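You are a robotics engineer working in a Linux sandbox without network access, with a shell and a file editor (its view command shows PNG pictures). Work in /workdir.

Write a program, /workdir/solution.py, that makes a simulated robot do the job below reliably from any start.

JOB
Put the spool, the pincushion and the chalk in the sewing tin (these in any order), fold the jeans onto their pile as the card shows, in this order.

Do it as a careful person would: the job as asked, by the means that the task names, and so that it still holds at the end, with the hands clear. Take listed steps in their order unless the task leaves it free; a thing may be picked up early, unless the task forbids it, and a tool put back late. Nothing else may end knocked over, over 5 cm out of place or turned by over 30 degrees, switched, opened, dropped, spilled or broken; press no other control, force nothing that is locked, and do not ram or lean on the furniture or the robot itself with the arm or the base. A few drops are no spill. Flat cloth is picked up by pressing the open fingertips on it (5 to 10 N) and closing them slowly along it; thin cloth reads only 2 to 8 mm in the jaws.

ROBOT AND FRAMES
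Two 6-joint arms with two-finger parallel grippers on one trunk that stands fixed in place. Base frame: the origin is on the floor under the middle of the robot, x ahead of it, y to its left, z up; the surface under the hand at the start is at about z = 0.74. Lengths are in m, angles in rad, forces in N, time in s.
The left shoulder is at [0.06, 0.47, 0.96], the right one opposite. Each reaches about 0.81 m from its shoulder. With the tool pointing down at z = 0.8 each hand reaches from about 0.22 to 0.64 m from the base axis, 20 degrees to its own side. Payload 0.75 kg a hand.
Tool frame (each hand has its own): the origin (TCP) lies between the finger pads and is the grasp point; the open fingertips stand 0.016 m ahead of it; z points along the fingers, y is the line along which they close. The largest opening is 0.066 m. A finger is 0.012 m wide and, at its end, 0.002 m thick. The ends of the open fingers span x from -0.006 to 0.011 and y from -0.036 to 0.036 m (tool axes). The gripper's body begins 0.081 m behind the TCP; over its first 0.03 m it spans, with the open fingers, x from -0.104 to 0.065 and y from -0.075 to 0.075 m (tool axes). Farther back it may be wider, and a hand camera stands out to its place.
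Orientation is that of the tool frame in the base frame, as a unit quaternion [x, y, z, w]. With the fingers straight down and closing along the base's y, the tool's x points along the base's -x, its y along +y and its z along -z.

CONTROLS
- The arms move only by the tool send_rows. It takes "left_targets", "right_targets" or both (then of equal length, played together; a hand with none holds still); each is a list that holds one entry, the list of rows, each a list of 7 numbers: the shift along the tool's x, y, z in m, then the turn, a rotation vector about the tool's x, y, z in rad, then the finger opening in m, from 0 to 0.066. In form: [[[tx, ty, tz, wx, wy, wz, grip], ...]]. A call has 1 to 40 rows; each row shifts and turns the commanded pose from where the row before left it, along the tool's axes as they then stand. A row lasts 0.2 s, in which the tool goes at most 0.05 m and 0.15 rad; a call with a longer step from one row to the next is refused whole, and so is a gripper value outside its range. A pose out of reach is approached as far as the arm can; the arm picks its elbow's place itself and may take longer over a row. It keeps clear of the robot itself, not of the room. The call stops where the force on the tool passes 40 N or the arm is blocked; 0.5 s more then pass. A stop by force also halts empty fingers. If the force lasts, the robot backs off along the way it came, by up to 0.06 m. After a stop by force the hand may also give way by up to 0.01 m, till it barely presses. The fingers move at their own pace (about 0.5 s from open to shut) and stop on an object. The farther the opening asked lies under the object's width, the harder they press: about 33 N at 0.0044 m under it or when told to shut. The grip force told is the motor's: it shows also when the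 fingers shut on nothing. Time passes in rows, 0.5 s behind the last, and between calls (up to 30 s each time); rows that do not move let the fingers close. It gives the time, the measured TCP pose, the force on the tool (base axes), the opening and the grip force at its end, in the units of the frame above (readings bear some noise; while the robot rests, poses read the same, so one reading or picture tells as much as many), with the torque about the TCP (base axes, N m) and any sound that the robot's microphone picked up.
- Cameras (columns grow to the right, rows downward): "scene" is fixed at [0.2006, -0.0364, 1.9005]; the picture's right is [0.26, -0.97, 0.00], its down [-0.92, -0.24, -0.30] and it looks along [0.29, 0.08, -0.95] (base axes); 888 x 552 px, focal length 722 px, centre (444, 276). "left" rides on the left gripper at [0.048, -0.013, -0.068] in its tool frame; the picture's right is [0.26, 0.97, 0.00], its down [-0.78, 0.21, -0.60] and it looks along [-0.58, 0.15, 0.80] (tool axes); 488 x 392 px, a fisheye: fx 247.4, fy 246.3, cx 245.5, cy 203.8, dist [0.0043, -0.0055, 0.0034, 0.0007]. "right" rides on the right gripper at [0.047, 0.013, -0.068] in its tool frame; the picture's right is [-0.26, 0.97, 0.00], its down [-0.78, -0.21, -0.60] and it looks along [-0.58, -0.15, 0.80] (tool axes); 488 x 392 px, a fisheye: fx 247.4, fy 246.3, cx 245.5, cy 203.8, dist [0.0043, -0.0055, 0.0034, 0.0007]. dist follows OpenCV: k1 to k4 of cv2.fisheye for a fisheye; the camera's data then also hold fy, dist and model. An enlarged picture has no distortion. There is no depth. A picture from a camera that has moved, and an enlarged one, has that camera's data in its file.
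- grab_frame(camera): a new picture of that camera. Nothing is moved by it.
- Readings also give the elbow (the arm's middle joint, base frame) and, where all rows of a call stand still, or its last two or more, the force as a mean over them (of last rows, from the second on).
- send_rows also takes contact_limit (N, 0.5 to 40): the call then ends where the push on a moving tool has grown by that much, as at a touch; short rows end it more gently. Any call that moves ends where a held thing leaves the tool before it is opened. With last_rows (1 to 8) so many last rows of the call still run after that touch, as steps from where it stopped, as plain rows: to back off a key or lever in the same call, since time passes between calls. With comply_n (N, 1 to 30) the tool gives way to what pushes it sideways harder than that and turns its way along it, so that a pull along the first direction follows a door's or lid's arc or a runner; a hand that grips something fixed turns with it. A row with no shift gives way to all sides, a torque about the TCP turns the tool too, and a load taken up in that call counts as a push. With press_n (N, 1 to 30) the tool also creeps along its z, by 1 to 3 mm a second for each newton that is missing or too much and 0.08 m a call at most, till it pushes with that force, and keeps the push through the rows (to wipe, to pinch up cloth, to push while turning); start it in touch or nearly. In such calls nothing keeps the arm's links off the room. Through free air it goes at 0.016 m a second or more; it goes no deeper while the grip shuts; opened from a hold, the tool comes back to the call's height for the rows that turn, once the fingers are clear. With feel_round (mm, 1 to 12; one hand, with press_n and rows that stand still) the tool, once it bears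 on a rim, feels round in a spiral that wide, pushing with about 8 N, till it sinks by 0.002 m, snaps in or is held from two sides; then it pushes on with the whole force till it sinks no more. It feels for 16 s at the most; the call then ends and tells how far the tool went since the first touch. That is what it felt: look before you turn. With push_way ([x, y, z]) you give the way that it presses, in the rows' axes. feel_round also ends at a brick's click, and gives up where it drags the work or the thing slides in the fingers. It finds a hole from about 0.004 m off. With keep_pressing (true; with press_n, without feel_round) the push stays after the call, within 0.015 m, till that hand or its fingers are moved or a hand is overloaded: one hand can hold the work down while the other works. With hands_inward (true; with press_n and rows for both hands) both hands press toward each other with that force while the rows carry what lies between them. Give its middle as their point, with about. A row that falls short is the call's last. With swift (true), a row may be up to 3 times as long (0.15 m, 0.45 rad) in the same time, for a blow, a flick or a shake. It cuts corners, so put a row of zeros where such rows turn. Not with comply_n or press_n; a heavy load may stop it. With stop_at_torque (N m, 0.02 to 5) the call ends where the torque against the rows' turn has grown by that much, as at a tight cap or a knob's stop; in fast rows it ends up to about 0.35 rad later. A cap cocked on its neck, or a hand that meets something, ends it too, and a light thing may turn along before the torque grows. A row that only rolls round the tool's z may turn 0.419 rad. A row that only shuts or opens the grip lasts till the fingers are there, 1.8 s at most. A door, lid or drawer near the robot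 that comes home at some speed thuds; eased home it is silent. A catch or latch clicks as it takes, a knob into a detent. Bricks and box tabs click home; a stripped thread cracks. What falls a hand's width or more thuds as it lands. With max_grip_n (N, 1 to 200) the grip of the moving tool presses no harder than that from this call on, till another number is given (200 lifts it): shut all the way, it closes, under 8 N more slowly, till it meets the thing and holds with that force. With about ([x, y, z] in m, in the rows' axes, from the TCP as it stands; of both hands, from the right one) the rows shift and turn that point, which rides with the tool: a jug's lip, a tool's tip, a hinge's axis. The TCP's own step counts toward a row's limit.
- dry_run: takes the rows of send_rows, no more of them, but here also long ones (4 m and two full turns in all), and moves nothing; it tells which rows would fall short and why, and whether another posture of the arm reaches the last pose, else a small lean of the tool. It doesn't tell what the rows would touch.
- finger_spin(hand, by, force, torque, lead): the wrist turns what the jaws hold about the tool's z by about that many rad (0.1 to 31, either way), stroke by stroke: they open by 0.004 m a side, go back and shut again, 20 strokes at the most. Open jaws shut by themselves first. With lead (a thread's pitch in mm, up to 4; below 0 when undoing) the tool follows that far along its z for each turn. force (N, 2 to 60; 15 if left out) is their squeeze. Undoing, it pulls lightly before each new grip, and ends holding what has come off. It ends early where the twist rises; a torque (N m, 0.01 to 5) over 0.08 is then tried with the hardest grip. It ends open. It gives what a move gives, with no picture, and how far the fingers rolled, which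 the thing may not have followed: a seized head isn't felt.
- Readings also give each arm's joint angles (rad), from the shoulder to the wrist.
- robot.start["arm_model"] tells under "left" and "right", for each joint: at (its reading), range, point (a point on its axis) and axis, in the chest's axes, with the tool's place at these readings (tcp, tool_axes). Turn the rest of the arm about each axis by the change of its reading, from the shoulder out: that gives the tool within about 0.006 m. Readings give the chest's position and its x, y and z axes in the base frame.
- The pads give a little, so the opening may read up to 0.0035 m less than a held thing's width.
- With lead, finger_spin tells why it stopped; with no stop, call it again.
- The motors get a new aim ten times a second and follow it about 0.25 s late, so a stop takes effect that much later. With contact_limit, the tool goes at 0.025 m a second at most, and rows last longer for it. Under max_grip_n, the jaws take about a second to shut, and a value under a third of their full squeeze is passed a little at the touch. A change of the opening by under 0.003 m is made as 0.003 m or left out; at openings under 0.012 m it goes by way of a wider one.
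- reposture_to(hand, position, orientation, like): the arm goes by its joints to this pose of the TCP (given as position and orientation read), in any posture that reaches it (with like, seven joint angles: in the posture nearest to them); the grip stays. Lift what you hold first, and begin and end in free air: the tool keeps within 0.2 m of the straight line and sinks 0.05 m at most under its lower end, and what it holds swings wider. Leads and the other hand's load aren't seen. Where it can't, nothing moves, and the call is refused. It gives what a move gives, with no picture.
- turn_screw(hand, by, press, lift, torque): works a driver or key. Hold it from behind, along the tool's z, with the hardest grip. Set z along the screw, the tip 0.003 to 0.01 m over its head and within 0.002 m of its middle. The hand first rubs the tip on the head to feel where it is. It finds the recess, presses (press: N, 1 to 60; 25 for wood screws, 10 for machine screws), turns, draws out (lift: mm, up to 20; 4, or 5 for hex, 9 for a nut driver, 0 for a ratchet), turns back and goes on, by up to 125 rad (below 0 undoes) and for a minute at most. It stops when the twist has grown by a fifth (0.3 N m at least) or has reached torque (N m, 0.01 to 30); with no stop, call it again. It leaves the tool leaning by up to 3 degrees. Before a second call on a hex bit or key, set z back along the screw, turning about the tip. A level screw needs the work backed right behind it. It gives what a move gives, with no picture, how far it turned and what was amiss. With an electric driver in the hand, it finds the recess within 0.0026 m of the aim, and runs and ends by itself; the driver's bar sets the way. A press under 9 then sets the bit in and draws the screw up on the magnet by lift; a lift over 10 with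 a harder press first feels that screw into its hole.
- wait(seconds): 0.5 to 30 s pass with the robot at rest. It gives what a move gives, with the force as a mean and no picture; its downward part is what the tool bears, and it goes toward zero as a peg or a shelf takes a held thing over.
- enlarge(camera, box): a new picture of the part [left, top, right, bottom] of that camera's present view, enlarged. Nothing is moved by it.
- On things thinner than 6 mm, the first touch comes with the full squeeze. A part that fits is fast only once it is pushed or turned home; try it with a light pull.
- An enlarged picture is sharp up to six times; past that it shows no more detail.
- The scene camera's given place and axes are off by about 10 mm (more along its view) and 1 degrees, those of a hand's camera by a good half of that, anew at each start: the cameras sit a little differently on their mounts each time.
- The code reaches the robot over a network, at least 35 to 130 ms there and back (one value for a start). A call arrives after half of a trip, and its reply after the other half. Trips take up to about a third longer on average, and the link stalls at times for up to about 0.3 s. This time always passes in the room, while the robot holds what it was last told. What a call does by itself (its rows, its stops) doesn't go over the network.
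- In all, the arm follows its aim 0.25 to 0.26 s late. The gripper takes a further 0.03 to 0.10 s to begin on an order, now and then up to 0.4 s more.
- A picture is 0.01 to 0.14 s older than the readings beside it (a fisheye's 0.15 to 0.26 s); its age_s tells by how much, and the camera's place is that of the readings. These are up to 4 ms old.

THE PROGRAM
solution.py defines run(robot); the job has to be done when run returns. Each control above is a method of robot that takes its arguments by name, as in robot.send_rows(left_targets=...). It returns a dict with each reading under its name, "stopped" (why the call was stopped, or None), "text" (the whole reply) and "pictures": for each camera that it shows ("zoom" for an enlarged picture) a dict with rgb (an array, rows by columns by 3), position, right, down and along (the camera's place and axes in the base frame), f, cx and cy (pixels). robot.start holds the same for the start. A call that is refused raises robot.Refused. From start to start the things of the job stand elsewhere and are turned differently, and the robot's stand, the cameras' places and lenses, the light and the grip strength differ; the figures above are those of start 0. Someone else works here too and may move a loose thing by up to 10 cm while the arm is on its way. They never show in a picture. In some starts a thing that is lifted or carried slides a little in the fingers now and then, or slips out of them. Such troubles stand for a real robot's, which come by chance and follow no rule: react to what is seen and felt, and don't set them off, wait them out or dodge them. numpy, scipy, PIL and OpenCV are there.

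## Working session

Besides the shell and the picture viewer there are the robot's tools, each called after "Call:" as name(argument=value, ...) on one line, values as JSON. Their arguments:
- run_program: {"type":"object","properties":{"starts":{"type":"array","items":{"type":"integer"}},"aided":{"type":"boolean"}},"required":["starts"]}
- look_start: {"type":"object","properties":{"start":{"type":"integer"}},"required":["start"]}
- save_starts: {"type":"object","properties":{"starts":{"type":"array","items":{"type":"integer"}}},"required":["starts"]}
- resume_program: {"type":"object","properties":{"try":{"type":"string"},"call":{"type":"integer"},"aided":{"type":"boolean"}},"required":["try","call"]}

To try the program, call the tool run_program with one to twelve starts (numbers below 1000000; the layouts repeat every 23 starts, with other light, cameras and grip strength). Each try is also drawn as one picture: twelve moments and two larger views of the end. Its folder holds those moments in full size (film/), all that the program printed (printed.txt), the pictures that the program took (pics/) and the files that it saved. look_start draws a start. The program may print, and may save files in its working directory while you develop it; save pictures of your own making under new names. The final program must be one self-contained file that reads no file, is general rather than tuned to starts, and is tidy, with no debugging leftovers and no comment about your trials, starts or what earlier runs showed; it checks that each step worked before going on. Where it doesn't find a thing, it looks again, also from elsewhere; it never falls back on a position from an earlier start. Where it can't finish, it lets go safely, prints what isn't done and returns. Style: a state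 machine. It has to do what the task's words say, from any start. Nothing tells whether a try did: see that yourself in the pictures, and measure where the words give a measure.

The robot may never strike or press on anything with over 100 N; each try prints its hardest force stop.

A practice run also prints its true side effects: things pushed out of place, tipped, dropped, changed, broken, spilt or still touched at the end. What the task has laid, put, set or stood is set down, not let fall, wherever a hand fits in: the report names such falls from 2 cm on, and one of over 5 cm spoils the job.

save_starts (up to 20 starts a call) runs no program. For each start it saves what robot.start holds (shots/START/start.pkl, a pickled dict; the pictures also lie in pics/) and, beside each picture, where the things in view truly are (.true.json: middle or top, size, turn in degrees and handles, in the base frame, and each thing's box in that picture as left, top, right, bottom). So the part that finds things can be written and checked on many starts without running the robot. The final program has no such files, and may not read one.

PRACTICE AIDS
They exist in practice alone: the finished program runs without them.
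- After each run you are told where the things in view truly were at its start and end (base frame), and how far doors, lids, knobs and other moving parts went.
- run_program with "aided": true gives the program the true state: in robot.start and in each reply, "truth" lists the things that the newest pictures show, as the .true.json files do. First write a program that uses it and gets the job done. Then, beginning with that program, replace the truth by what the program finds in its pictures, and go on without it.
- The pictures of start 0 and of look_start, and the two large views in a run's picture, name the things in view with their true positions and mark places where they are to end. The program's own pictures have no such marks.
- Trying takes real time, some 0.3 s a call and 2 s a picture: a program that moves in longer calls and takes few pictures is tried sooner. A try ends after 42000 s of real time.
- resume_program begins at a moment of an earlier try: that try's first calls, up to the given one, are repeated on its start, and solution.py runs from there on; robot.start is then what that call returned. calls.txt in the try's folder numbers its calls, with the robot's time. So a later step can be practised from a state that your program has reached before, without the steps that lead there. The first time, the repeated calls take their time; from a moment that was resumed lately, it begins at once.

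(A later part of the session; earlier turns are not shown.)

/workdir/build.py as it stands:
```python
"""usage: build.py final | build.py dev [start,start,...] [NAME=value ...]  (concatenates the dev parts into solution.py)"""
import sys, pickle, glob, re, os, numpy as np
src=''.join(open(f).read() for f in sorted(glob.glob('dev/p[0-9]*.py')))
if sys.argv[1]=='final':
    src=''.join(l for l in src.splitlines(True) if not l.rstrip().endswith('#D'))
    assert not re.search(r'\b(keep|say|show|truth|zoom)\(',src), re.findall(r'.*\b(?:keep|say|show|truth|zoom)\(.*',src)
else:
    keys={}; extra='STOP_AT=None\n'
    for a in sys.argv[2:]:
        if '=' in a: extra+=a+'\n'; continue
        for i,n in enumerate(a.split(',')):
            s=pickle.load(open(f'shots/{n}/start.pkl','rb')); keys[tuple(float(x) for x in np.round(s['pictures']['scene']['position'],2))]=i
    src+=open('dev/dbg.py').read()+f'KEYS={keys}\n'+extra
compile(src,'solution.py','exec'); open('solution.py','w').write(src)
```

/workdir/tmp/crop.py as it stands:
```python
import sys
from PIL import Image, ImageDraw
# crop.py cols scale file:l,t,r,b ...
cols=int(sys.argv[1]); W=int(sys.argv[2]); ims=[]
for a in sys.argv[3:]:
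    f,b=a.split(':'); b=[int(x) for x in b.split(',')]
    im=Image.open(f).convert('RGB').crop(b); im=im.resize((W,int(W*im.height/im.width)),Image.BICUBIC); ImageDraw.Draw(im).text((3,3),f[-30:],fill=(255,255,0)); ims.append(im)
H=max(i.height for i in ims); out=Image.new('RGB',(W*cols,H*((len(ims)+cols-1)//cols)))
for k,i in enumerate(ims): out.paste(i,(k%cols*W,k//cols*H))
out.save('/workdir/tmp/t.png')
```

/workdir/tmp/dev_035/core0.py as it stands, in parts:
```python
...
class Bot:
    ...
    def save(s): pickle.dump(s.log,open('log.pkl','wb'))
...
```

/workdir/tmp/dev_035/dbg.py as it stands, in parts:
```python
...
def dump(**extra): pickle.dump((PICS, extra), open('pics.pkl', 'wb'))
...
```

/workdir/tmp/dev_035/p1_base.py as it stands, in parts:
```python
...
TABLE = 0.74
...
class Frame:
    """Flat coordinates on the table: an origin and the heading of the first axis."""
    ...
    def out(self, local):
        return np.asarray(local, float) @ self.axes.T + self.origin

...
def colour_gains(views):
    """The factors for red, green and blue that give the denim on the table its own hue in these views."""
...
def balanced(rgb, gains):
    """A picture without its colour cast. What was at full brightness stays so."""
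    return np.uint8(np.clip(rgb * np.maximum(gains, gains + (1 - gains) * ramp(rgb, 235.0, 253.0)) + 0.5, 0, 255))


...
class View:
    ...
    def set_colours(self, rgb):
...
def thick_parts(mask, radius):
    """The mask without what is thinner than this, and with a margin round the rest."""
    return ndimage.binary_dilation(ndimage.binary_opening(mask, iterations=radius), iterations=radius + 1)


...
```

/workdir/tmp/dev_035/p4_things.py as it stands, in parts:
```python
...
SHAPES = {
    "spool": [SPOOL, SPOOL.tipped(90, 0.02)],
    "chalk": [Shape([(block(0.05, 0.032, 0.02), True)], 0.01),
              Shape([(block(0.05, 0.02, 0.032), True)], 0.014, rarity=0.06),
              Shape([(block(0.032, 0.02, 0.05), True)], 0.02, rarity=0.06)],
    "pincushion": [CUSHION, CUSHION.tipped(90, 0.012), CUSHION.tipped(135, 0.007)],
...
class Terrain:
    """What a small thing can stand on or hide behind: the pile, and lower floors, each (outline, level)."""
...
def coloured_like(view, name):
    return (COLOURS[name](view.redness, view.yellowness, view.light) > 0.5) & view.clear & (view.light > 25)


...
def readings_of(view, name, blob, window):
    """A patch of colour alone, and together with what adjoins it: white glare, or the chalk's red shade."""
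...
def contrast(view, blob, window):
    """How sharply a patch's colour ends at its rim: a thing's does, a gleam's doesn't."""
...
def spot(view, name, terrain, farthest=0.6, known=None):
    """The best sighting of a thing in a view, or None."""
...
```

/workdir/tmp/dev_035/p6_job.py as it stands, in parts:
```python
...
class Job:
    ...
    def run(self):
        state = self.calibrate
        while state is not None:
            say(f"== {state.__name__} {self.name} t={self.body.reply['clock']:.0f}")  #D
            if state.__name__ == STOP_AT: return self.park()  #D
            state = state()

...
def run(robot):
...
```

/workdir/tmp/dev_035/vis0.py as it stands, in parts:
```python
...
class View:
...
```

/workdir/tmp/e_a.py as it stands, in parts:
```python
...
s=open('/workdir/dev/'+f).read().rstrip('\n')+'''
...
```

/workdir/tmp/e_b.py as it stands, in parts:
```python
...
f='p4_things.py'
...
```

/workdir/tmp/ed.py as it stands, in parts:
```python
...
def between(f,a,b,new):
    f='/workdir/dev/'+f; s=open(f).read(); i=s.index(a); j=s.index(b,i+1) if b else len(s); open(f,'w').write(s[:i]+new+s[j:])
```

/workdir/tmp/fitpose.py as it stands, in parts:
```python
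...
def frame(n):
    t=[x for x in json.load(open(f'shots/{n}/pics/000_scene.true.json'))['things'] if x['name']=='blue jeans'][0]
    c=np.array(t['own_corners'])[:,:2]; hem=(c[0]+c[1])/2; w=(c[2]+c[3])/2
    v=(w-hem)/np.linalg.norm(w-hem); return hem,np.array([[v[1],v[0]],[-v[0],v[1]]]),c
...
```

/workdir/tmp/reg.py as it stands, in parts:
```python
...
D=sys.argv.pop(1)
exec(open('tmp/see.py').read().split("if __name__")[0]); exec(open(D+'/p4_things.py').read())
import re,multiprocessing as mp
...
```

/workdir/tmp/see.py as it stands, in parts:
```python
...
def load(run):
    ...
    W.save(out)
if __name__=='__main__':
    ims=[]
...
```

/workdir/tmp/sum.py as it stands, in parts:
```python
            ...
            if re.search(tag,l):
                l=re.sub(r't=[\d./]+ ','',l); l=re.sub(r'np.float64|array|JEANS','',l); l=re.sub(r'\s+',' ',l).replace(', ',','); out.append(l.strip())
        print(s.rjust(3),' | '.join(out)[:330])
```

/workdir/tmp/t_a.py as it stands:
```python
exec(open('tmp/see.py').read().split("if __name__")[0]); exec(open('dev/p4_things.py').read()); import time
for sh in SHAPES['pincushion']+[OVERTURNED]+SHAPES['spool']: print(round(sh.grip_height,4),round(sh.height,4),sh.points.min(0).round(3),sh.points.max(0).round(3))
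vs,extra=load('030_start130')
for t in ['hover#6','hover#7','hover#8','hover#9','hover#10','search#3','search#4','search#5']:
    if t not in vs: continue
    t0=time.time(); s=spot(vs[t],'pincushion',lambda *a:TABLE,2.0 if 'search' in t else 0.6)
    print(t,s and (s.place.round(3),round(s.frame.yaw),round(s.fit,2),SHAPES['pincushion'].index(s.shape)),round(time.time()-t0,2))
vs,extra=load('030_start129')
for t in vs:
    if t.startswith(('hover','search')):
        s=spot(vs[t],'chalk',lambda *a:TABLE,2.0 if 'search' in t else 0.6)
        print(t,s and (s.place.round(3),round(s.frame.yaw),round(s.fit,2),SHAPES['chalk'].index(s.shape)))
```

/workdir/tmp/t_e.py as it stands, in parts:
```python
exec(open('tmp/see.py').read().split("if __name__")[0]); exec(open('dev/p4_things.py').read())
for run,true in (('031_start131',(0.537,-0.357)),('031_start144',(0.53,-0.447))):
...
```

View /workdir/tmp/t.png

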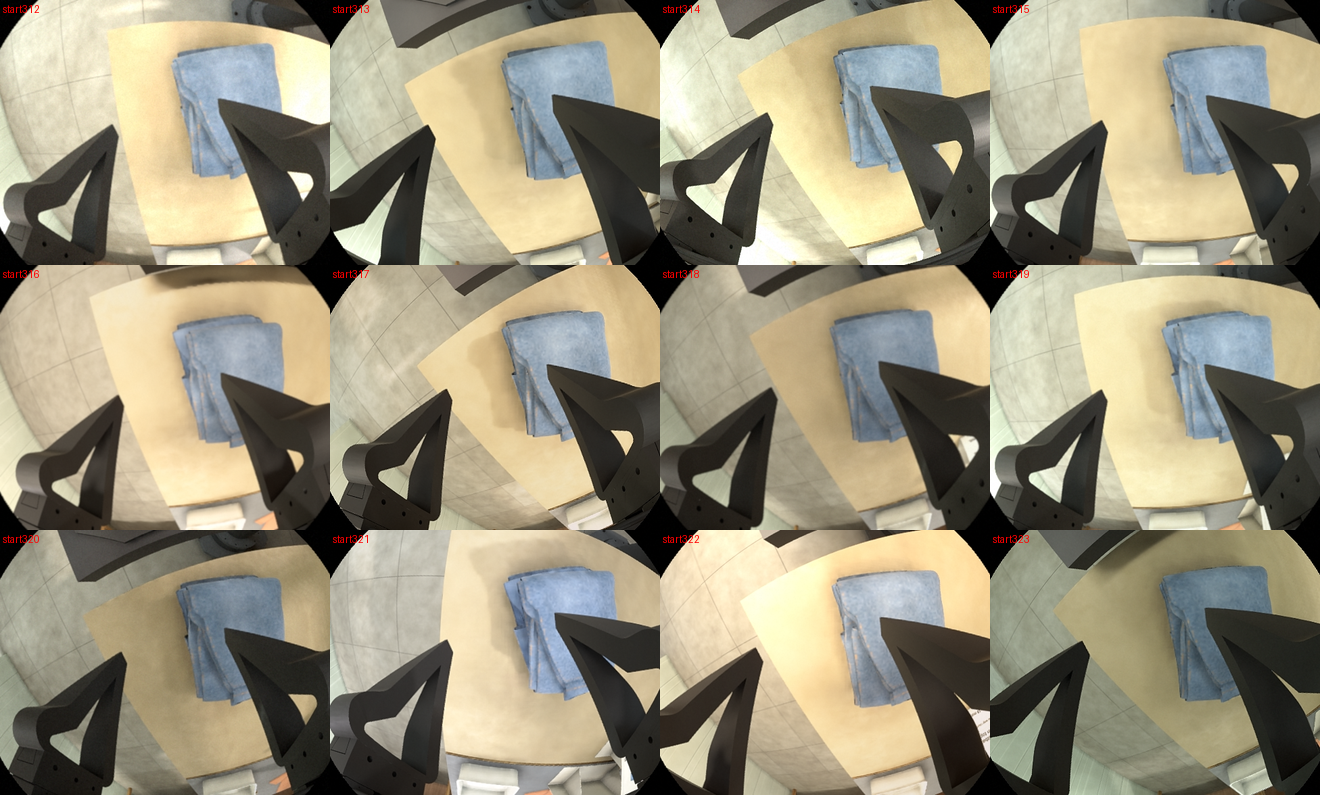

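```bash
cd /workdir && python3 - <<'E'
import glob,os
from PIL import Image, ImageDraw
cases=[('035_start300',40),('035_start305',71),('036_start315',133),('036_start316',80),('036_start322',105),('036_start323',75)]
W,H=230,185; out=Image.new('RGB',(W*6,H*3))
for k,(r,n) in enumerate(cases):
    ps=sorted(glob.glob(f'runs/{r}/pics/*.png')); i=ps.index(f'runs/{r}/pics/{n:03d}_scene.png')
    before=[p for p in ps[:i] if 'zoom' not in p][-1]; after=[p for p in ps[i+1:] if 'zoom' not in p][0]
    for j,p in enumerate((before,ps[i],after)):
        im=Image.open(p).convert('RGB').resize((W,H),Image.LANCZOS); ImageDraw.Draw(im).text((3,3),r[-3:]+' '+os.path.basename(p),fill=(255,0,0)); out.paste(im,((k%2*3+j)*W,k//2*H))
    calls=[l.split() for l in open(f'runs/{r}/calls.txt')]
    b=int(os.path.basename(before)[:3]); print(r,os.path.basename(before),[(c[0],c[1],c[3][:4]) for c in calls if n-14<=int(c[0])<=n][-14:])
out.save('tmp/t.png')
E
```

```text
035_start300 038_left.png [('27', '23.7', 'grab'), ('28', '23.9', 'grab'), ('29', '31.7', 'send'), ('30', '33.1', 'send'), ('31', '33.2', 'grab'), ('32', '34.4', 'send'), ('33', '34.5', 'grab'), ('34', '36.4', 'send'), ('35', '36.5', 'grab'), ('36', '38.5', 'send'), ('37', '39.7', 'send'), ('38', '39.8', 'grab'), ('39', '41.0', 'send'), ('40', '42.4', 'send')]
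035_start305 069_left.png [('58', '68.3', 'send'), ('59', '68.3', 'grab'), ('60', '71.0', 'send'), ('61', '71.0', 'grab'), ('62', '73.1', 'send'), ('63', '74.3', 'send'), ('64', '74.3', 'grab'), ('65', '76.7', 'send'), ('66', '76.8', 'grab'), ('67', '77.9', 'send'), ('68', '79.3', 'send'), ('69', '80.4', 'send'), ('70', '83.1', 'send'), ('71', '86.1', 'send')]
036_start315 114_left.png [('120', '174.9', 'send'), ('121', '175.9', 'send'), ('122', '176.7', 'send'), ('123', '177.5', 'send'), ('124', '178.5', 'send'), ('125', '179.5', 'send'), ('126', '181.4', 'send'), ('127', '181.4', 'grab'), ('128', '182.7', 'send'), ('129', '183.7', 'send'), ('130', '184.5', 'send'), ('131', '185.2', 'send'), ('132', '186.2', 'send'), ('133', '187.2', 'send')]
036_start316 067_left.png [('67', '79.2', 'grab'), ('68', '81.1', 'send'), ('69', '82.2', 'send'), ('70', '82.3', 'grab'), ('71', '83.7', 'send'), ('72', '84.7', 'send'), ('73', '85.7', 'send'), ('74', '86.9', 'send'), ('75', '88.9', 'send'), ('76', '92.1', 'send'), ('77', '92.2', 'grab'), ('78', '93.7', 'send'), ('79', '95.4', 'send'), ('80', '96.4', 'send')]
036_start322 087_right.png [('92', '123.7', 'send'), ('93', '124.8', 'send'), ('94', '125.9', 'send'), ('95', '126.8', 'send'), ('96', '131.0', 'send'), ('97', '132.4', 'send'), ('98', '133.5', 'send'), ('99', '134.6', 'send'), ('100', '134.7', 'grab'), ('101', '136.3', 'send'), ('102', '136.3', 'grab'), ('103', '137.7', 'send'), ('104', '138.9', 'send'), ('105', '139.9', 'send')]
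036_start323 073_left.png [('62', '72.5', 'send'), ('63', '72.6', 'grab'), ('64', '75.9', 'send'), ('65', '77.3', 'send'), ('66', '77.4', 'grab'), ('67', '78.6', 'send'), ('68', '79.6', 'send'), ('69', '80.6', 'send'), ('70', '81.8', 'send'), ('71', '82.8', 'send'), ('72', '83.8', 'send'), ('73', '87.2', 'send'), ('74', '92.4', 'send'), ('75', '92.5', 'grab')]
```

View /workdir/tmp/t.png

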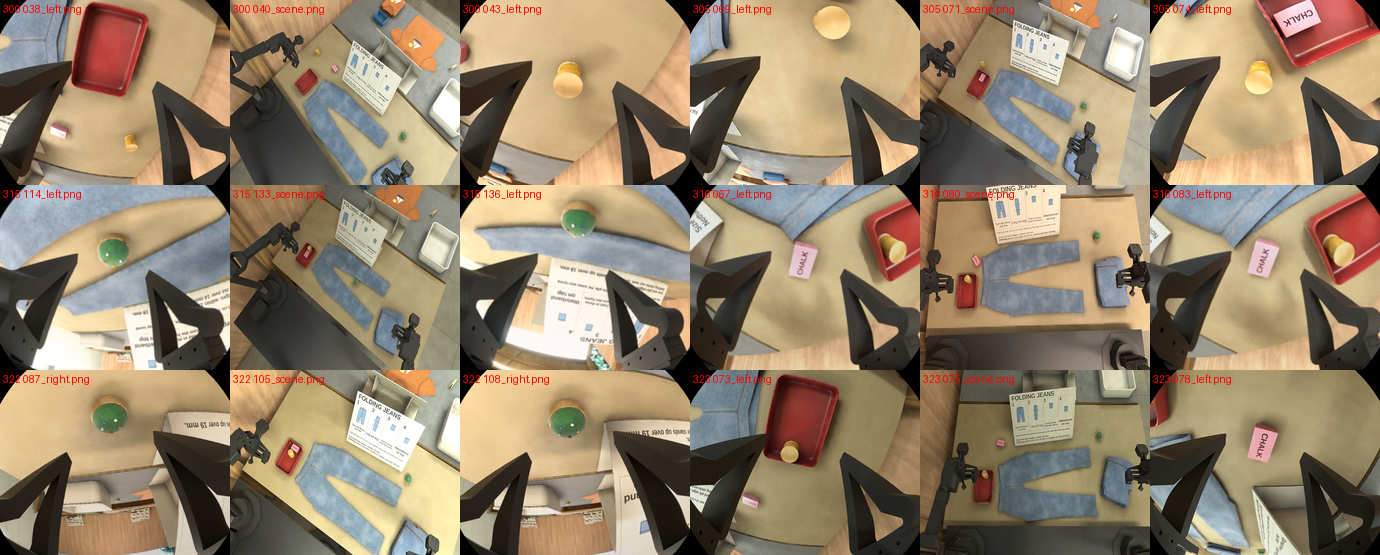

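```bash
cd /workdir; cat runs/036_start323/pics/073_left.json | head -c 500; echo; cat > tmp/replay.py <<'E'
exec(open('tmp/see.py').read().split("if __name__")[0]); exec(open('dev/p4_things.py').read()); import json,os
def view(p):
    j=json.load(open(p[:-4]+'.json')); j['rgb']=np.asarray(Image.open(p).convert('RGB')); return View(j)
def go(run,last,cam='left',names=('spool','chalk')):
    ps=[p for p in sorted(glob.glob(f'runs/{run}/pics/*_{cam}.png'))][1:]; ps=[p for p in ps if int(os.path.basename(p)[:3])<=last]
    vs=[view(p) for p in ps]; g=colour_gains(vs[:9]); light=np.median([v.light for v in vs[:9]],0); T=Terrain(Frame((0.41,-0.48),0),[])
    for p,v in zip(ps,vs):
        v.set_colours(balanced(v.rgb,g)); v.clear=~thick_parts(light<60,2)
        out=[(n,s.place.round(3).tolist(),round(float(s.fit),2),SHAPES[n].index(s.shape)) for n in names for s in [spot(v,n,T)] if s]
        if out: print(os.path.basename(p),out)
if __name__=='__main__':
    for a in sys.argv[1:]: r,n=a.split(':'); print(r); go(r,int(n))
E
python3 tmp/replay.py 035_start300:39 036_start323:74
```

```text
{"position": [0.3583, 0.4177, 0.9888], "right": [-0.2953, 0.9552, 0.0219], "down": [0.8507, 0.2525, 0.461], "along": [0.4348, 0.1547, -0.8872], "f": 247.4, "cx": 245.5, "cy": 203.8, "fy": 246.3, "dist": [0.0043, -0.0055, 0.0034, 0.0007], "model": "fisheye", "age_s": 0.222}
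035_start300
003_left.png [('spool', [0.611, 0.552], 0.9, 0), ('chalk', [0.644, 0.329], 0.88, 0)]
007_left.png [('spool', [0.607, 0.558], 0.92, 0)]
010_left.png [('chalk', [0.639, 0.329], 0.94, 0)]
017_left.png [('chalk', [0.611, 0.331], 0.83, 0)]
021_left.png [('spool', [0.587, 0.558], 0.9, 0), ('chalk', [0.617, 0.34], 0.86, 0)]
024_left.png [('chalk', [0.393, 0.427], 0.9, 2)]
027_left.png [('spool', [0.586, 0.536], 0.9, 0), ('chalk', [0.621, 0.325], 0.87, 0)]
031_left.png [('spool', [0.596, 0.552], 0.89, 0), ('chalk', [0.629, 0.332], 0.87, 0)]
036_left.png [('spool', [0.613, 0.559], 0.91, 0), ('chalk', [0.645, 0.335], 0.9, 0)]
038_left.png [('spool', [0.614, 0.555], 0.91, 0), ('chalk', [0.646, 0.33], 0.76, 0)]
036_start323
003_left.png [('spool', [0.606, 0.548], 0.9, 0), ('chalk', [0.64, 0.333], 0.82, 0)]
006_left.png [('spool', [0.601, 0.553], 0.88, 0)]
010_left.png [('chalk', [0.636, 0.328], 0.89, 0)]
017_left.png [('chalk', [0.609, 0.329], 0.8, 0)]
020_left.png [('spool', [0.581, 0.543], 0.9, 0), ('chalk', [0.609, 0.334], 0.88, 0)]
023_left.png [('chalk', [0.397, 0.412], 0.84, 2)]
027_left.png [('spool', [0.581, 0.523], 0.88, 0), ('chalk', [0.615, 0.317], 0.9, 0)]
031_left.png [('spool', [0.588, 0.543], 0.89, 0), ('chalk', [0.618, 0.332], 0.81, 0)]
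036_left.png [('spool', [0.603, 0.552], 0.91, 0), ('chalk', [0.637, 0.336], 0.84, 0)]
038_left.png [('spool', [0.607, 0.551], 0.92, 0), ('chalk', [0.64, 0.334], 0.68, 0)]
042_left.png [('spool', [0.61, 0.541], 0.93, 0), ('chalk', [0.643, 0.321], 0.96, 0)]
061_left.png [('spool', [0.443, 0.418], 0.87, 0), ('chalk', [0.633, 0.336], 0.85, 0)]
064_left.png [('spool', [0.446, 0.417], 0.87, 0), ('chalk', [0.638, 0.333], 0.85, 0)]
068_left.png [('chalk', [0.447, 0.382], 0.91, 0)]
070_left.png [('spool', [0.443, 0.419], 0.88, 0), ('chalk', [0.635, 0.336], 0.84, 0)]
073_left.png [('spool', [0.446, 0.417], 0.88, 0), ('chalk', [0.639, 0.333], 0.85, 0)]
```

```bash
cd /workdir && python3 tmp/crop.py 3 440 runs/035_start300/pics/024_left.png:0,0,488,392 runs/036_start323/pics/023_left.png:0,0,488,392 runs/036_start323/pics/068_left.png:0,0,488,392
```

```text
(no output)
```

View /workdir/tmp/t.png

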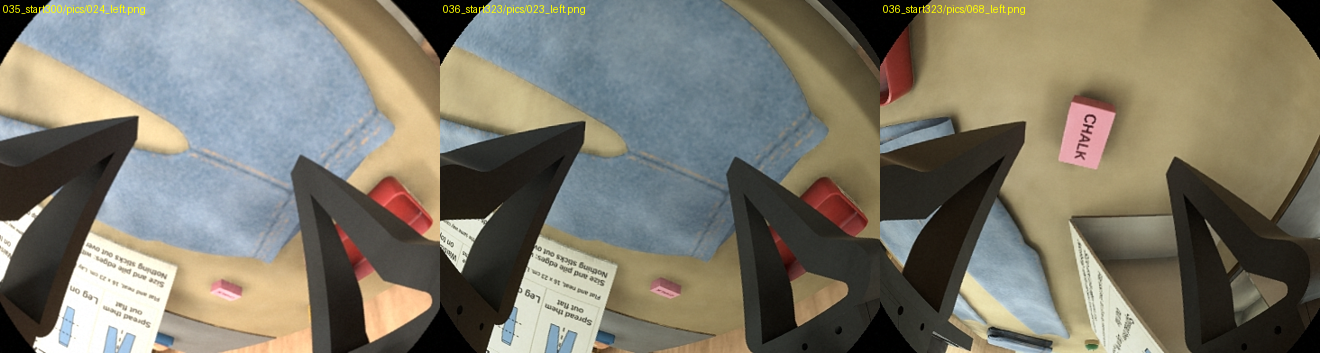

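```bash
cd /workdir; cat > tmp/false.py <<'E'
"""false.py partsdir: chalk sightings in the final runs' left pictures that are neither at its start nor in its end place"""
import sys; D=sys.argv.pop(1)
exec(open('tmp/replay.py').read().split("def go")[0]); exec(open(D+'/p4_things.py').read()); import multiprocessing as mp
def one(run):
    ps=sorted(glob.glob(f'{run}/pics/*_left.png'))[1:30]; vs=[view(p) for p in ps]; g=colour_gains(vs[:9]); light=np.median([v.light for v in vs[:9]],0); out={}
    for p,v in zip(ps,vs):
        v.set_colours(balanced(v.rgb,g)); v.clear=~thick_parts(light<60,2)
        s=spot(v,'chalk',Terrain(Frame((0.41,-0.48),0),[]) if 'Terrain' in globals() else lambda *_:TABLE)
        out[run[5:],os.path.basename(p),'chalk']=s and (s.place,s.frame.yaw,s.fit,SHAPES['chalk'].index(s.shape))
    return out
if __name__=='__main__':
    with mp.Pool(2) as p: R={k:v for o in p.map(one,sorted(glob.glob('runs/03[56]_start*'))) for k,v in o.items()}
    pickle.dump(R,open('tmp/reg_f'+D.split('/')[-1]+'.pkl','wb'))
E
cat > tmp/e_i.py <<'E'
exec(open('/workdir/tmp/ed.py').read())
between('p4_things.py','def readings_of(','def contrast(','''def readings_of(view, name, blob, window):
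    """A patch of colour alone, and together with what adjoins it: white glare, or the chalk's red shade.

    The shade has the tin's colour, so it counts only beside a lit part of about its size.
    """
    grown = lambda mask: ndimage.binary_fill_holes(ndimage.binary_propagation(blob, mask=mask))
    lit = grown(blob | ((view.light > 215) & (view.yellowness < 0.04) & view.clear)[window])
    readings = [blob, lit] if lit.sum() > 1.1 * blob.sum() else [blob]
    if name == "chalk":
        whole = grown(ndimage.binary_closing(lit | coloured_like(view, "tin")[window]))
        if 1.1 < whole.sum() / lit.sum() < 2.1:
            readings.append(whole)
    return readings


''')
E
python3 tmp/e_i.py; for d in tmp/dev_030 tmp/dev_035 dev; do python3 tmp/false.py $d; done; big(){ python3 - "$1" "$2" <<'E'
import pickle,numpy as np,sys
A,B=(pickle.load(open(f'tmp/reg_{d}.pkl','rb')) for d in sys.argv[1:3]); f=lambda s:s and (s[0].round(2).tolist(),round(float(s[2]),2))
L=[(k[0][-3:],k[1][:3],f(A[k]),f(B[k])) for k in A if (A[k] is None)!=(B[k] is None) or A[k] and np.linalg.norm(A[k][0]-B[k][0])>0.025]
print(sys.argv[1:],len(A),len(L)); 
if 'fdev' in sys.argv[1:]: [print('  ',*l) for l in L[:22]]
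E
}; big fdev_030 fdev_035; big fdev_030 fdev
```

```text
multiprocessing.pool.RemoteTraceback: 
"""
Traceback (most recent call last):
  File "/workdir/tmp/false.py", line 8, in one
    s=spot(v,'chalk',Terrain(Frame((0.41,-0.48),0),[]) if 'Terrain' in globals() else lambda *_:TABLE)
  File "<string>", line 174, in spot
  File "<string>", line 144, in fit_blob
TypeError: 'Terrain' object is not callable
"""

The above exception was the direct cause of the following exception:

Traceback (most recent call last):
  File "/workdir/tmp/false.py", line 12, in <module>
    with mp.Pool(2) as p: R={k:v for o in p.map(one,sorted(glob.glob('runs/03[56]_start*'))) for k,v in o.items()}
                                          ~~~~~^^^^^^^^^^^^^^^^^^^^^^^^^^^^^^^^^^^^^^^^^^^^^
TypeError: 'Terrain' object is not callable
Traceback (most recent call last):
  File "<stdin>", line 2, in <module>
  File "<stdin>", line 2, in <genexpr>
FileNotFoundError: [Errno 2] No such file or directory: 'tmp/reg_fdev_030.pkl'
Traceback (most recent call last):
  File "<stdin>", line 2, in <module>
  File "<stdin>", line 2, in <genexpr>
FileNotFoundError: [Errno 2] No such file or directory: 'tmp/reg_fdev_030.pkl'
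```

```bash
cd /workdir && sed -i "s/if 'Terrain' in globals() else/if not D.endswith('030') else/" tmp/false.py && python3 tmp/false.py tmp/dev_030; cat > tmp/big.py <<'E'
import pickle,numpy as np,sys
A,B=(pickle.load(open(f'tmp/reg_{d}.pkl','rb')) for d in sys.argv[1:3]); f=lambda s:s and (s[0].round(2).tolist(),round(float(s[2]),2))
L=[(k[0][-3:],k[1][:3],f(A[k]),f(B[k])) for k in A if (A[k] is None)!=(B[k] is None) or A[k] and np.linalg.norm(A[k][0]-B[k][0])>0.025]
print(sys.argv[1:],len(A),len(L))
if 'fdev' in sys.argv[1:]: [print('  ',*l) for l in L[:22]]
E
python3 tmp/big.py fdev_030 fdev_035; python3 tmp/big.py fdev_030 fdev; sed -i "s/lambda \*a:TABLE/Terrain(Frame((0.41,-0.48),0),[])/" tmp/t_a.py; python3 tmp/t_a.py | tail -20 | sed 's/np.float64//; s/array//' | cut -c1-52 | paste - - -
```

```text
['fdev_030', 'fdev_035'] 696 24
['fdev_030', 'fdev'] 696 3
   300 043 None ([0.64, 0.3], 0.59)
   312 155 None ([0.49, 0.41], 0.54)
   316 050 None ([0.6, 0.4], 0.42)
hover (([0.606, 0.409]), 163, (0.92), 0)	search (([0.559, 0.397]), 75, (0.82), 2)	hover#2 (([0.559, 0.396]), 89, (0.85), 2)
hover#3 (([0.56 , 0.396]), 92, (0.78), 2)	hover#4 (([0.559, 0.397]), 96, (0.86), 2)	hover#5 (([0.559, 0.396]), 93, (0.78), 2)
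search#2 (([0.559, 0.399]), 75, (0.81), 2)	hover#6 (([0.559, 0.396]), 89, (0.84), 2)	hover#7 (([0.559, 0.396]), 91, (0.77), 2)
hover#8 (([0.56 , 0.396]), 95, (0.84), 2)	search#3 (([0.559, 0.397]), 76, (0.82), 2)	hover#9 (([0.559, 0.395]), 91, (0.85), 2)
hover#10 (([0.56 , 0.397]), 95, (0.75), 2)	hover#11 (([0.559, 0.396]), 92, (0.83), 2)	hover#12 (([0.56 , 0.397]), 94, (0.77), 2)
search#4 (([0.559, 0.396]), 77, (0.83), 2)	hover#13 (([0.559, 0.396]), 90, (0.83), 2)	hover#14 None
hover#15 (([0.559, 0.396]), 88, (0.86), 2)	hover#16 (([0.561, 0.396]), 92, (0.78), 2)	
```

```bash
cd /workdir && python3 build.py dev && python3 tmp/mock.py 4 2>&1 | tail -2 | cut -c1-150; python3 build.py final && python3 tmp/unused.py; rm -rf tmp/dev_037; cp -r dev tmp/dev_037; cp solution.py tmp/final_v4.py; grep -nE "#D|say\(|keep\(|truth|open\(|pickle|DROP|STOP_AT|trial|debug|TODO|import " solution.py | cut -c1-110; grep -n "print(" solution.py | cut -c1-130
```

```text
Done: the things are in the tin, the jeans within 0 mm of the pile.
4 time 108 ok
attrs never read set()
6:from collections import Counter
7:from itertools import product
9:import cv2
10:import numpy as np
11:from scipy import ndimage
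12:from scipy.spatial.transform import Rotation
1385:        box = Footprint(views["right"], beyond_hems, (0.28, 0.21), [PILE_TOP - 0.01],
1677:        end = Footprint([view], frame, (0.09, 0.13), [TABLE + 0.01], lambda local: local[..., 0] < -0.02).end()
1780:        box = Footprint(views, guess, (0.2, 0.15), levels, lambda local: np.abs(local).max(-1) < 0.08).box()
1797:        return Footprint(views, self.pile, (0.24, 0.21), levels, lambda local: np.abs(local).max(-1) < 0.08)
1864:        print(f"Done: the things are in the tin, the jeans within {1000 * max(overhang, 0):.0f} mm of the pile.")
1893:        print(f"Stopped: {trouble}. Not done: {', '.join(job.left_to_do)}.")
```

Call:
run_program(starts=[324,325,326,327,328,329,330,331,332,333,334,346])

```text
start 324: the program ran to its end; ended at 255 s after 194 calls; force stops 0; side effects: none; picture: runs/037_start324/film.png
truly, at the start (base frame, m): spool middle [0.599, 0.504, 0.76], turned -101.0 degrees; sewing tin top [0.38, 0.42, 0.744], turned -90.0 degrees; pincushion middle [0.686, -0.435, 0.757], turned -50.0 degrees; chalk middle [0.707, 0.311, 0.75], turned -4.0 degrees; blue jeans middle [0.42, -0.003, 0.744], its own corners (two of the hem, then the upper outer ends) [[0.232, -0.323, 0.749], [0.608, -0.323, 0.749], [0.547, 0.321, 0.748], [0.296, 0.321, 0.751]], the middle of its top edge [0.42, 0.322, 0.742], 100% lying open; sewing tin middle [0.38, 0.42, 0.757], turned -90.0 degrees
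truly, at the end (base frame, m): spool middle [0.445, 0.42, 0.764], turned -103.0 degrees; sewing tin top [0.38, 0.42, 0.744], turned -90.0 degrees; pincushion middle [0.344, 0.419, 0.761], turned 25.0 degrees; chalk middle [0.403, 0.418, 0.754], turned -1.0 degrees; blue jeans middle [0.383, -0.459, 0.806], its own corners (two of the hem, then the upper outer ends) [[0.313, -0.523, 0.815], [0.295, -0.506, 0.803], [0.499, -0.48, 0.819], [0.485, -0.498, 0.828]], the middle of its top edge [0.5, -0.379, 0.819], 23% lying open; folded jeans middle [0.383, -0.462, 0.779], turned -88.0 degrees; folded jeans middle [0.377, -0.453, 0.753], turned -91.0 degrees; sewing tin middle [0.38, 0.42, 0.757], turned -90.0 degrees
Done: the things are in the tin, the jeans within 4 mm of the pile.

start 325: the program ran to its end; ended at 266 s after 193 calls; force stops 0; side effects: none; picture: runs/037_start325/film.png
truly, at the start (base frame, m): spool middle [0.697, 0.389, 0.76], turned -178.0 degrees; sewing tin top [0.43, 0.42, 0.744], turned -90.0 degrees; pincushion middle [0.632, -0.401, 0.757], turned -120.0 degrees; chalk middle [0.608, 0.535, 0.75], turned 17.0 degrees; blue jeans middle [0.47, -0.003, 0.744], its own corners (two of the hem, then the upper outer ends) [[0.282, -0.322, 0.749], [0.658, -0.322, 0.749], [0.597, 0.322, 0.748], [0.346, 0.321, 0.751]], the middle of its top edge [0.47, 0.322, 0.742], 100% lying open; sewing tin middle [0.43, 0.42, 0.757], turned -90.0 degrees
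truly, at the end (base frame, m): spool middle [0.441, 0.423, 0.764], turned -171.0 degrees; sewing tin top [0.434, 0.425, 0.744], turned -90.0 degrees; pincushion middle [0.382, 0.423, 0.761], turned -80.0 degrees; chalk middle [0.484, 0.425, 0.754], turned -2.0 degrees; blue jeans middle [0.41, -0.447, 0.806], its own corners (two of the hem, then the upper outer ends) [[0.359, -0.521, 0.813], [0.336, -0.531, 0.801], [0.53, -0.454, 0.82], [0.515, -0.448, 0.831]], the middle of its top edge [0.51, -0.338, 0.806], 24% lying open; folded jeans middle [0.412, -0.443, 0.779], turned -82.0 degrees; folded jeans middle [0.402, -0.437, 0.753], turned -84.0 degrees; sewing tin middle [0.434, 0.425, 0.757], turned -90.0 degrees
Done: the things are in the tin, the jeans within 4 mm of the pile.

start 326: the program ran to its end; ended at 265 s after 194 calls; force stops 0; side effects: none; picture: runs/037_start326/film.png
truly, at the start (base frame, m): spool middle [0.655, 0.477, 0.76], turned 40.0 degrees; sewing tin top [0.43, 0.37, 0.744], turned -90.0 degrees; pincushion middle [0.642, -0.464, 0.757], turned 20.0 degrees; chalk middle [0.622, 0.295, 0.75], turned -97.0 degrees; blue jeans middle [0.469, -0.036, 0.744], its own corners (two of the hem, then the upper outer ends) [[0.271, -0.349, 0.749], [0.646, -0.362, 0.749], [0.603, 0.284, 0.747], [0.356, 0.292, 0.751]], the middle of its top edge [0.48, 0.289, 0.742], 100% lying open; folded jeans middle [0.436, -0.511, 0.779], turned -101.0 degrees; folded jeans middle [0.433, -0.508, 0.753], turned -104.0 degrees; sewing tin middle [0.43, 0.37, 0.757], turned -90.0 degrees
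truly, at the end (base frame, m): spool middle [0.464, 0.373, 0.764], turned 40.0 degrees; pincushion middle [0.402, 0.375, 0.761], turned 86.0 degrees; chalk middle [0.497, 0.372, 0.754], turned -90.0 degrees; blue jeans middle [0.438, -0.508, 0.806], its own corners (two of the hem, then the upper outer ends) [[0.359, -0.562, 0.818], [0.329, -0.545, 0.807], [0.542, -0.566, 0.82], [0.533, -0.552, 0.834]], the middle of its top edge [0.572, -0.451, 0.805], 23% lying open; folded jeans middle [0.436, -0.511, 0.779], turned -101.0 degrees; folded jeans middle [0.433, -0.508, 0.753], turned -104.0 degrees; sewing tin middle [0.433, 0.376, 0.757], turned -90.0 degrees
Done: the things are in the tin, the jeans within 5 mm of the pile.

start 327: the program ran to its end; ended at 308 s after 211 calls; force stops 0; side effects: none; picture: runs/037_start327/film.png
truly, at the start (base frame, m): spool middle [0.558, 0.435, 0.76], turned -76.0 degrees; sewing tin top [0.43, 0.47, 0.744], turned -90.0 degrees; pincushion middle [0.716, -0.302, 0.757], turned 96.0 degrees; chalk middle [0.651, 0.449, 0.75], turned 43.0 degrees; blue jeans middle [0.443, 0.038, 0.744], its own corners (two of the hem, then the upper outer ends) [[0.253, -0.28, 0.749], [0.628, -0.283, 0.749], [0.573, 0.361, 0.748], [0.321, 0.363, 0.751]], the middle of its top edge [0.445, 0.363, 0.742], 100% lying open; folded jeans middle [0.398, -0.424, 0.779], turned -80.0 degrees; sewing tin middle [0.43, 0.47, 0.757], turned -90.0 degrees; folded jeans middle [0.388, -0.42, 0.753], turned -82.0 degrees
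truly, at the end (base frame, m): spool middle [0.492, 0.469, 0.764], turned -71.0 degrees; sewing tin top [0.431, 0.468, 0.744], turned -90.0 degrees; pincushion middle [0.386, 0.468, 0.761], turned 100.0 degrees; chalk middle [0.448, 0.467, 0.754], turned 0.0 degrees; blue jeans middle [0.397, -0.429, 0.806], its own corners (two of the hem, then the upper outer ends) [[0.343, -0.494, 0.821], [0.329, -0.503, 0.807], [0.514, -0.431, 0.819], [0.497, -0.445, 0.826]], the middle of its top edge [0.496, -0.327, 0.817], 23% lying open; folded jeans middle [0.398, -0.424, 0.779], turned -80.0 degrees; folded jeans middle [0.388, -0.42, 0.753], turned -82.0 degrees; sewing tin middle [0.431, 0.468, 0.757], turned -90.0 degrees
Done: the things are in the tin, the jeans within 4 mm of the pile.

start 328: the program ran to its end; ended at 282 s after 203 calls; force stops 0; side effects: none; picture: runs/037_start328/film.png
truly, at the start (base frame, m): spool middle [0.646, 0.383, 0.76], turned 155.0 degrees; sewing tin top [0.43, 0.37, 0.744], turned -90.0 degrees; pincushion middle [0.672, -0.43, 0.757], turned 5.0 degrees; chalk middle [0.567, 0.447, 0.75], turned 80.0 degrees; blue jeans middle [0.464, -0.041, 0.744], its own corners (two of the hem, then the upper outer ends) [[0.262, -0.352, 0.749], [0.637, -0.369, 0.749], [0.606, 0.278, 0.748], [0.355, 0.288, 0.751]], the middle of its top edge [0.479, 0.284, 0.742], 100% lying open; folded jeans middle [0.387, -0.513, 0.779], turned -96.0 degrees; folded jeans middle [0.384, -0.508, 0.753], turned -99.0 degrees; sewing tin middle [0.43, 0.37, 0.757], turned -90.0 degrees
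truly, at the end (base frame, m): spool middle [0.458, 0.372, 0.764], turned 163.0 degrees; sewing tin top [0.43, 0.373, 0.744], turned -91.0 degrees; pincushion middle [0.396, 0.371, 0.761], turned 67.0 degrees; chalk middle [0.495, 0.375, 0.754], turned 93.0 degrees; blue jeans middle [0.385, -0.521, 0.806], its own corners (two of the hem, then the upper outer ends) [[0.329, -0.56, 0.822], [0.298, -0.568, 0.813], [0.495, -0.557, 0.819], [0.481, -0.551, 0.832]], the middle of its top edge [0.504, -0.44, 0.807], 24% lying open; folded jeans middle [0.387, -0.513, 0.779], turned -96.0 degrees; folded jeans middle [0.384, -0.508, 0.753], turned -99.0 degrees; sewing tin middle [0.43, 0.373, 0.757], turned -91.0 degrees
Done: the things are in the tin, the jeans within 0 mm of the pile.

start 329: the program ran to its end; ended at 254 s after 186 calls; force stops 0; side effects: none; picture: runs/037_start329/film.png
truly, at the start (base frame, m): spool middle [0.6, 0.321, 0.76], turned -35.0 degrees; sewing tin top [0.38, 0.47, 0.744], turned -90.0 degrees; pincushion middle [0.559, -0.503, 0.757], turned -132.0 degrees; chalk middle [0.632, 0.472, 0.75], turned 89.0 degrees; blue jeans middle [0.392, 0.057, 0.744], its own corners (two of the hem, then the upper outer ends) [[0.185, -0.25, 0.749], [0.56, -0.273, 0.749], [0.539, 0.373, 0.748], [0.288, 0.388, 0.751]], the middle of its top edge [0.412, 0.381, 0.742], 100% lying open; sewing tin middle [0.38, 0.47, 0.757], turned -90.0 degrees
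truly, at the end (base frame, m): spool middle [0.442, 0.472, 0.764], turned -20.0 degrees; pincushion middle [0.347, 0.473, 0.761], turned -19.0 degrees; chalk middle [0.408, 0.473, 0.754], turned 92.0 degrees; blue jeans middle [0.374, -0.385, 0.806], its own corners (two of the hem, then the upper outer ends) [[0.31, -0.463, 0.812], [0.294, -0.437, 0.807], [0.49, -0.409, 0.818], [0.473, -0.413, 0.83]], the middle of its top edge [0.488, -0.298, 0.813], 23% lying open; folded jeans middle [0.374, -0.386, 0.779], turned -87.0 degrees; sewing tin middle [0.381, 0.473, 0.757], turned -89.0 degrees; folded jeans middle [0.366, -0.377, 0.753], turned -90.0 degrees
Done: the things are in the tin, the jeans within 3 mm of the pile.

start 330: the program ran to its end; ended at 265 s after 192 calls; force stops 0; side effects: none; picture: runs/037_start330/film.png
truly, at the start (base frame, m): spool middle [0.601, 0.606, 0.76], turned 103.0 degrees; sewing tin top [0.38, 0.52, 0.744], turned -90.0 degrees; pincushion middle [0.585, -0.309, 0.757], turned -64.0 degrees; chalk middle [0.613, 0.358, 0.75], turned -7.0 degrees; blue jeans middle [0.42, 0.097, 0.744], its own corners (two of the hem, then the upper outer ends) [[0.232, -0.222, 0.749], [0.608, -0.222, 0.749], [0.547, 0.422, 0.748], [0.296, 0.421, 0.751]], the middle of its top edge [0.42, 0.422, 0.742], 100% lying open; folded jeans middle [0.388, -0.385, 0.779], turned -83.0 degrees; folded jeans middle [0.377, -0.378, 0.753], turned -85.0 degrees; sewing tin middle [0.38, 0.52, 0.757], turned -90.0 degrees
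truly, at the end (base frame, m): spool middle [0.438, 0.519, 0.764], turned 87.0 degrees; pincushion middle [0.334, 0.52, 0.761], turned 24.0 degrees; blue jeans middle [0.385, -0.386, 0.806], its own corners (two of the hem, then the upper outer ends) [[0.326, -0.439, 0.816], [0.306, -0.449, 0.809], [0.507, -0.395, 0.817], [0.491, -0.401, 0.83]], the middle of its top edge [0.49, -0.285, 0.813], 23% lying open; folded jeans middle [0.388, -0.385, 0.779], turned -83.0 degrees; folded jeans middle [0.377, -0.378, 0.753], turned -85.0 degrees; sewing tin middle [0.38, 0.52, 0.757], turned -90.0 degrees
Done: the things are in the tin, the jeans within 2 mm of the pile.

start 331: the program ran to its end; ended at 348 s after 241 calls; force stops 1, the hardest at 50 N; side effects: none; picture: runs/037_start331/film.png
truly, at the start (base frame, m): spool middle [0.719, 0.279, 0.76], turned 6.0 degrees; sewing tin top [0.454, 0.423, 0.744], turned 174.0 degrees; pincushion middle [0.664, -0.418, 0.757], turned 123.0 degrees; chalk middle [0.587, 0.427, 0.75], turned 76.0 degrees; blue jeans middle [0.402, -0.038, 0.744], its own corners (two of the hem, then the upper outer ends) [[0.201, -0.349, 0.749], [0.576, -0.365, 0.749], [0.543, 0.281, 0.748], [0.292, 0.291, 0.751]], the middle of its top edge [0.415, 0.287, 0.742], 100% lying open; folded jeans middle [0.388, -0.543, 0.779], turned -70.0 degrees; sewing tin middle [0.454, 0.423, 0.757], turned 174.0 degrees; folded jeans middle [0.377, -0.541, 0.753], turned -73.0 degrees
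truly, at the end (base frame, m): spool middle [0.444, 0.406, 0.764], turned -81.0 degrees; sewing tin top [0.454, 0.417, 0.744], turned 174.0 degrees; pincushion middle [0.459, 0.463, 0.761], turned 79.0 degrees; chalk middle [0.451, 0.36, 0.754], turned -96.0 degrees; blue jeans middle [0.386, -0.543, 0.806], its own corners (two of the hem, then the upper outer ends) [[0.351, -0.604, 0.822], [0.324, -0.613, 0.809], [0.498, -0.524, 0.819], [0.487, -0.538, 0.832]], the middle of its top edge [0.459, -0.425, 0.816], 23% lying open; folded jeans middle [0.388, -0.543, 0.779], turned -70.0 degrees; folded jeans middle [0.377, -0.541, 0.753], turned -73.0 degrees; sewing tin middle [0.454, 0.417, 0.757], turned 174.0 degrees
Done: the things are in the tin, the jeans within 0 mm of the pile.

start 332: the program ran to its end; ended at 271 s after 194 calls; force stops 0; side effects: none; picture: runs/037_start332/film.png
truly, at the start (base frame, m): spool middle [0.424, 0.602, 0.76], turned -69.0 degrees; sewing tin top [0.38, 0.47, 0.744], turned -90.0 degrees; pincushion middle [0.619, -0.334, 0.757], turned 68.0 degrees; chalk middle [0.562, 0.453, 0.75], turned -102.0 degrees; blue jeans middle [0.42, 0.047, 0.744], its own corners (two of the hem, then the upper outer ends) [[0.232, -0.272, 0.749], [0.608, -0.272, 0.749], [0.547, 0.372, 0.748], [0.296, 0.371, 0.751]], the middle of its top edge [0.42, 0.372, 0.742], 100% lying open; folded jeans middle [0.39, -0.452, 0.779], turned -90.0 degrees; sewing tin middle [0.38, 0.47, 0.757], turned -90.0 degrees; folded jeans middle [0.387, -0.444, 0.753], turned -93.0 degrees
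truly, at the end (base frame, m): spool middle [0.44, 0.474, 0.764], turned -91.0 degrees; sewing tin top [0.38, 0.475, 0.744], turned -91.0 degrees; pincushion middle [0.336, 0.475, 0.761], turned 137.0 degrees; chalk middle [0.394, 0.474, 0.754], turned 179.0 degrees; blue jeans middle [0.394, -0.456, 0.806], its own corners (two of the hem, then the upper outer ends) [[0.343, -0.499, 0.819], [0.308, -0.514, 0.809], [0.505, -0.48, 0.824], [0.488, -0.476, 0.834]], the middle of its top edge [0.503, -0.367, 0.809], 23% lying open; folded jeans middle [0.39, -0.452, 0.779], turned -90.0 degrees; sewing tin middle [0.38, 0.475, 0.757], turned -91.0 degrees; folded jeans middle [0.387, -0.444, 0.753], turned -93.0 degrees
Done: the things are in the tin, the jeans within 4 mm of the pile.

start 333: the program ran to its end; ended at 272 s after 207 calls; force stops 0; side effects: none; picture: runs/037_start333/film.png
truly, at the start (base frame, m): spool middle [0.573, 0.455, 0.76], turned 19.0 degrees; sewing tin top [0.43, 0.47, 0.744], turned -90.0 degrees; pincushion middle [0.682, -0.431, 0.757], turned -155.0 degrees; chalk middle [0.638, 0.543, 0.75], turned 66.0 degrees; blue jeans middle [0.485, 0.055, 0.744], its own corners (two of the hem, then the upper outer ends) [[0.274, -0.249, 0.749], [0.648, -0.278, 0.749], [0.636, 0.369, 0.748], [0.386, 0.387, 0.751]], the middle of its top edge [0.509, 0.379, 0.742], 100% lying open; sewing tin middle [0.43, 0.47, 0.757], turned -90.0 degrees
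truly, at the end (base frame, m): spool middle [0.492, 0.469, 0.764], turned 21.0 degrees; sewing tin top [0.431, 0.47, 0.744], turned -90.0 degrees; pincushion middle [0.387, 0.469, 0.761], turned -61.0 degrees; chalk middle [0.442, 0.469, 0.754], turned -1.0 degrees; blue jeans middle [0.409, -0.433, 0.806], its own corners (two of the hem, then the upper outer ends) [[0.343, -0.471, 0.816], [0.32, -0.476, 0.812], [0.517, -0.473, 0.821], [0.504, -0.464, 0.831]], the middle of its top edge [0.528, -0.355, 0.806], 24% lying open; folded jeans middle [0.406, -0.429, 0.779], turned -100.0 degrees; folded jeans middle [0.403, -0.426, 0.753], turned -103.0 degrees; sewing tin middle [0.431, 0.47, 0.757], turned -90.0 degrees
Done: the things are in the tin, the jeans within 2 mm of the pile.

start 334: the program ran to its end; ended at 266 s after 201 calls; force stops 0; side effects: none; picture: runs/037_start334/film.png
truly, at the start (base frame, m): spool middle [0.588, 0.584, 0.76], turned 158.0 degrees; sewing tin top [0.43, 0.47, 0.744], turned -90.0 degrees; pincushion middle [0.689, -0.399, 0.757], turned 163.0 degrees; chalk middle [0.684, 0.404, 0.75], turned 78.0 degrees; blue jeans middle [0.435, 0.044, 0.744], its own corners (two of the hem, then the upper outer ends) [[0.248, -0.276, 0.749], [0.624, -0.275, 0.749], [0.561, 0.369, 0.748], [0.31, 0.367, 0.751]], the middle of its top edge [0.434, 0.369, 0.742], 100% lying open; sewing tin middle [0.43, 0.47, 0.757], turned -90.0 degrees; folded jeans middle [0.42, -0.415, 0.779], turned -99.0 degrees; folded jeans middle [0.417, -0.412, 0.753], turned -102.0 degrees
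truly, at the end (base frame, m): spool middle [0.494, 0.469, 0.764], turned 146.0 degrees; pincushion middle [0.394, 0.471, 0.761], turned -117.0 degrees; chalk middle [0.461, 0.469, 0.754], turned 90.0 degrees; blue jeans middle [0.42, -0.419, 0.806], its own corners (two of the hem, then the upper outer ends) [[0.364, -0.451, 0.819], [0.329, -0.469, 0.809], [0.528, -0.466, 0.821], [0.513, -0.459, 0.831]], the middle of its top edge [0.547, -0.351, 0.809], 24% lying open; folded jeans middle [0.42, -0.415, 0.779], turned -99.0 degrees; folded jeans middle [0.417, -0.412, 0.753], turned -102.0 degrees; sewing tin middle [0.43, 0.47, 0.757], turned -90.0 degrees
Done: the things are in the tin, the jeans within 4 mm of the pile.

start 346: the program ran to its end; ended at 271 s after 199 calls; force stops 0; side effects: none; picture: runs/037_start346/film.png
truly, at the start (base frame, m): spool middle [0.608, 0.542, 0.76], turned -22.0 degrees; sewing tin top [0.38, 0.42, 0.744], turned -90.0 degrees; pincushion middle [0.679, -0.387, 0.757], turned -131.0 degrees; chalk middle [0.628, 0.327, 0.75], turned -100.0 degrees; blue jeans middle [0.4, 0.003, 0.744], its own corners (two of the hem, then the upper outer ends) [[0.234, -0.328, 0.749], [0.609, -0.303, 0.749], [0.506, 0.335, 0.748], [0.255, 0.318, 0.751]], the middle of its top edge [0.379, 0.327, 0.742], 100% lying open; sewing tin middle [0.38, 0.42, 0.757], turned -90.0 degrees; folding card middle [0.736, 0.027, 0.873], turned -83.0 degrees
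truly, at the end (base frame, m): spool middle [0.439, 0.419, 0.764], turned -30.0 degrees; sewing tin top [0.38, 0.42, 0.744], turned -90.0 degrees; pincushion middle [0.346, 0.419, 0.761], turned -82.0 degrees; chalk middle [0.403, 0.42, 0.754], turned -90.0 degrees; blue jeans middle [0.418, -0.481, 0.806], its own corners (two of the hem, then the upper outer ends) [[0.355, -0.507, 0.819], [0.323, -0.511, 0.81], [0.516, -0.534, 0.823], [0.5, -0.526, 0.834]], the middle of its top edge [0.547, -0.424, 0.81], 24% lying open; folded jeans middle [0.418, -0.477, 0.779], turned -108.0 degrees; sewing tin middle [0.38, 0.42, 0.757], turned -90.0 degrees; folded jeans middle [0.416, -0.472, 0.753], turned -111.0 degrees
Done: the things are in the tin, the jeans within 2 mm of the pile.
```

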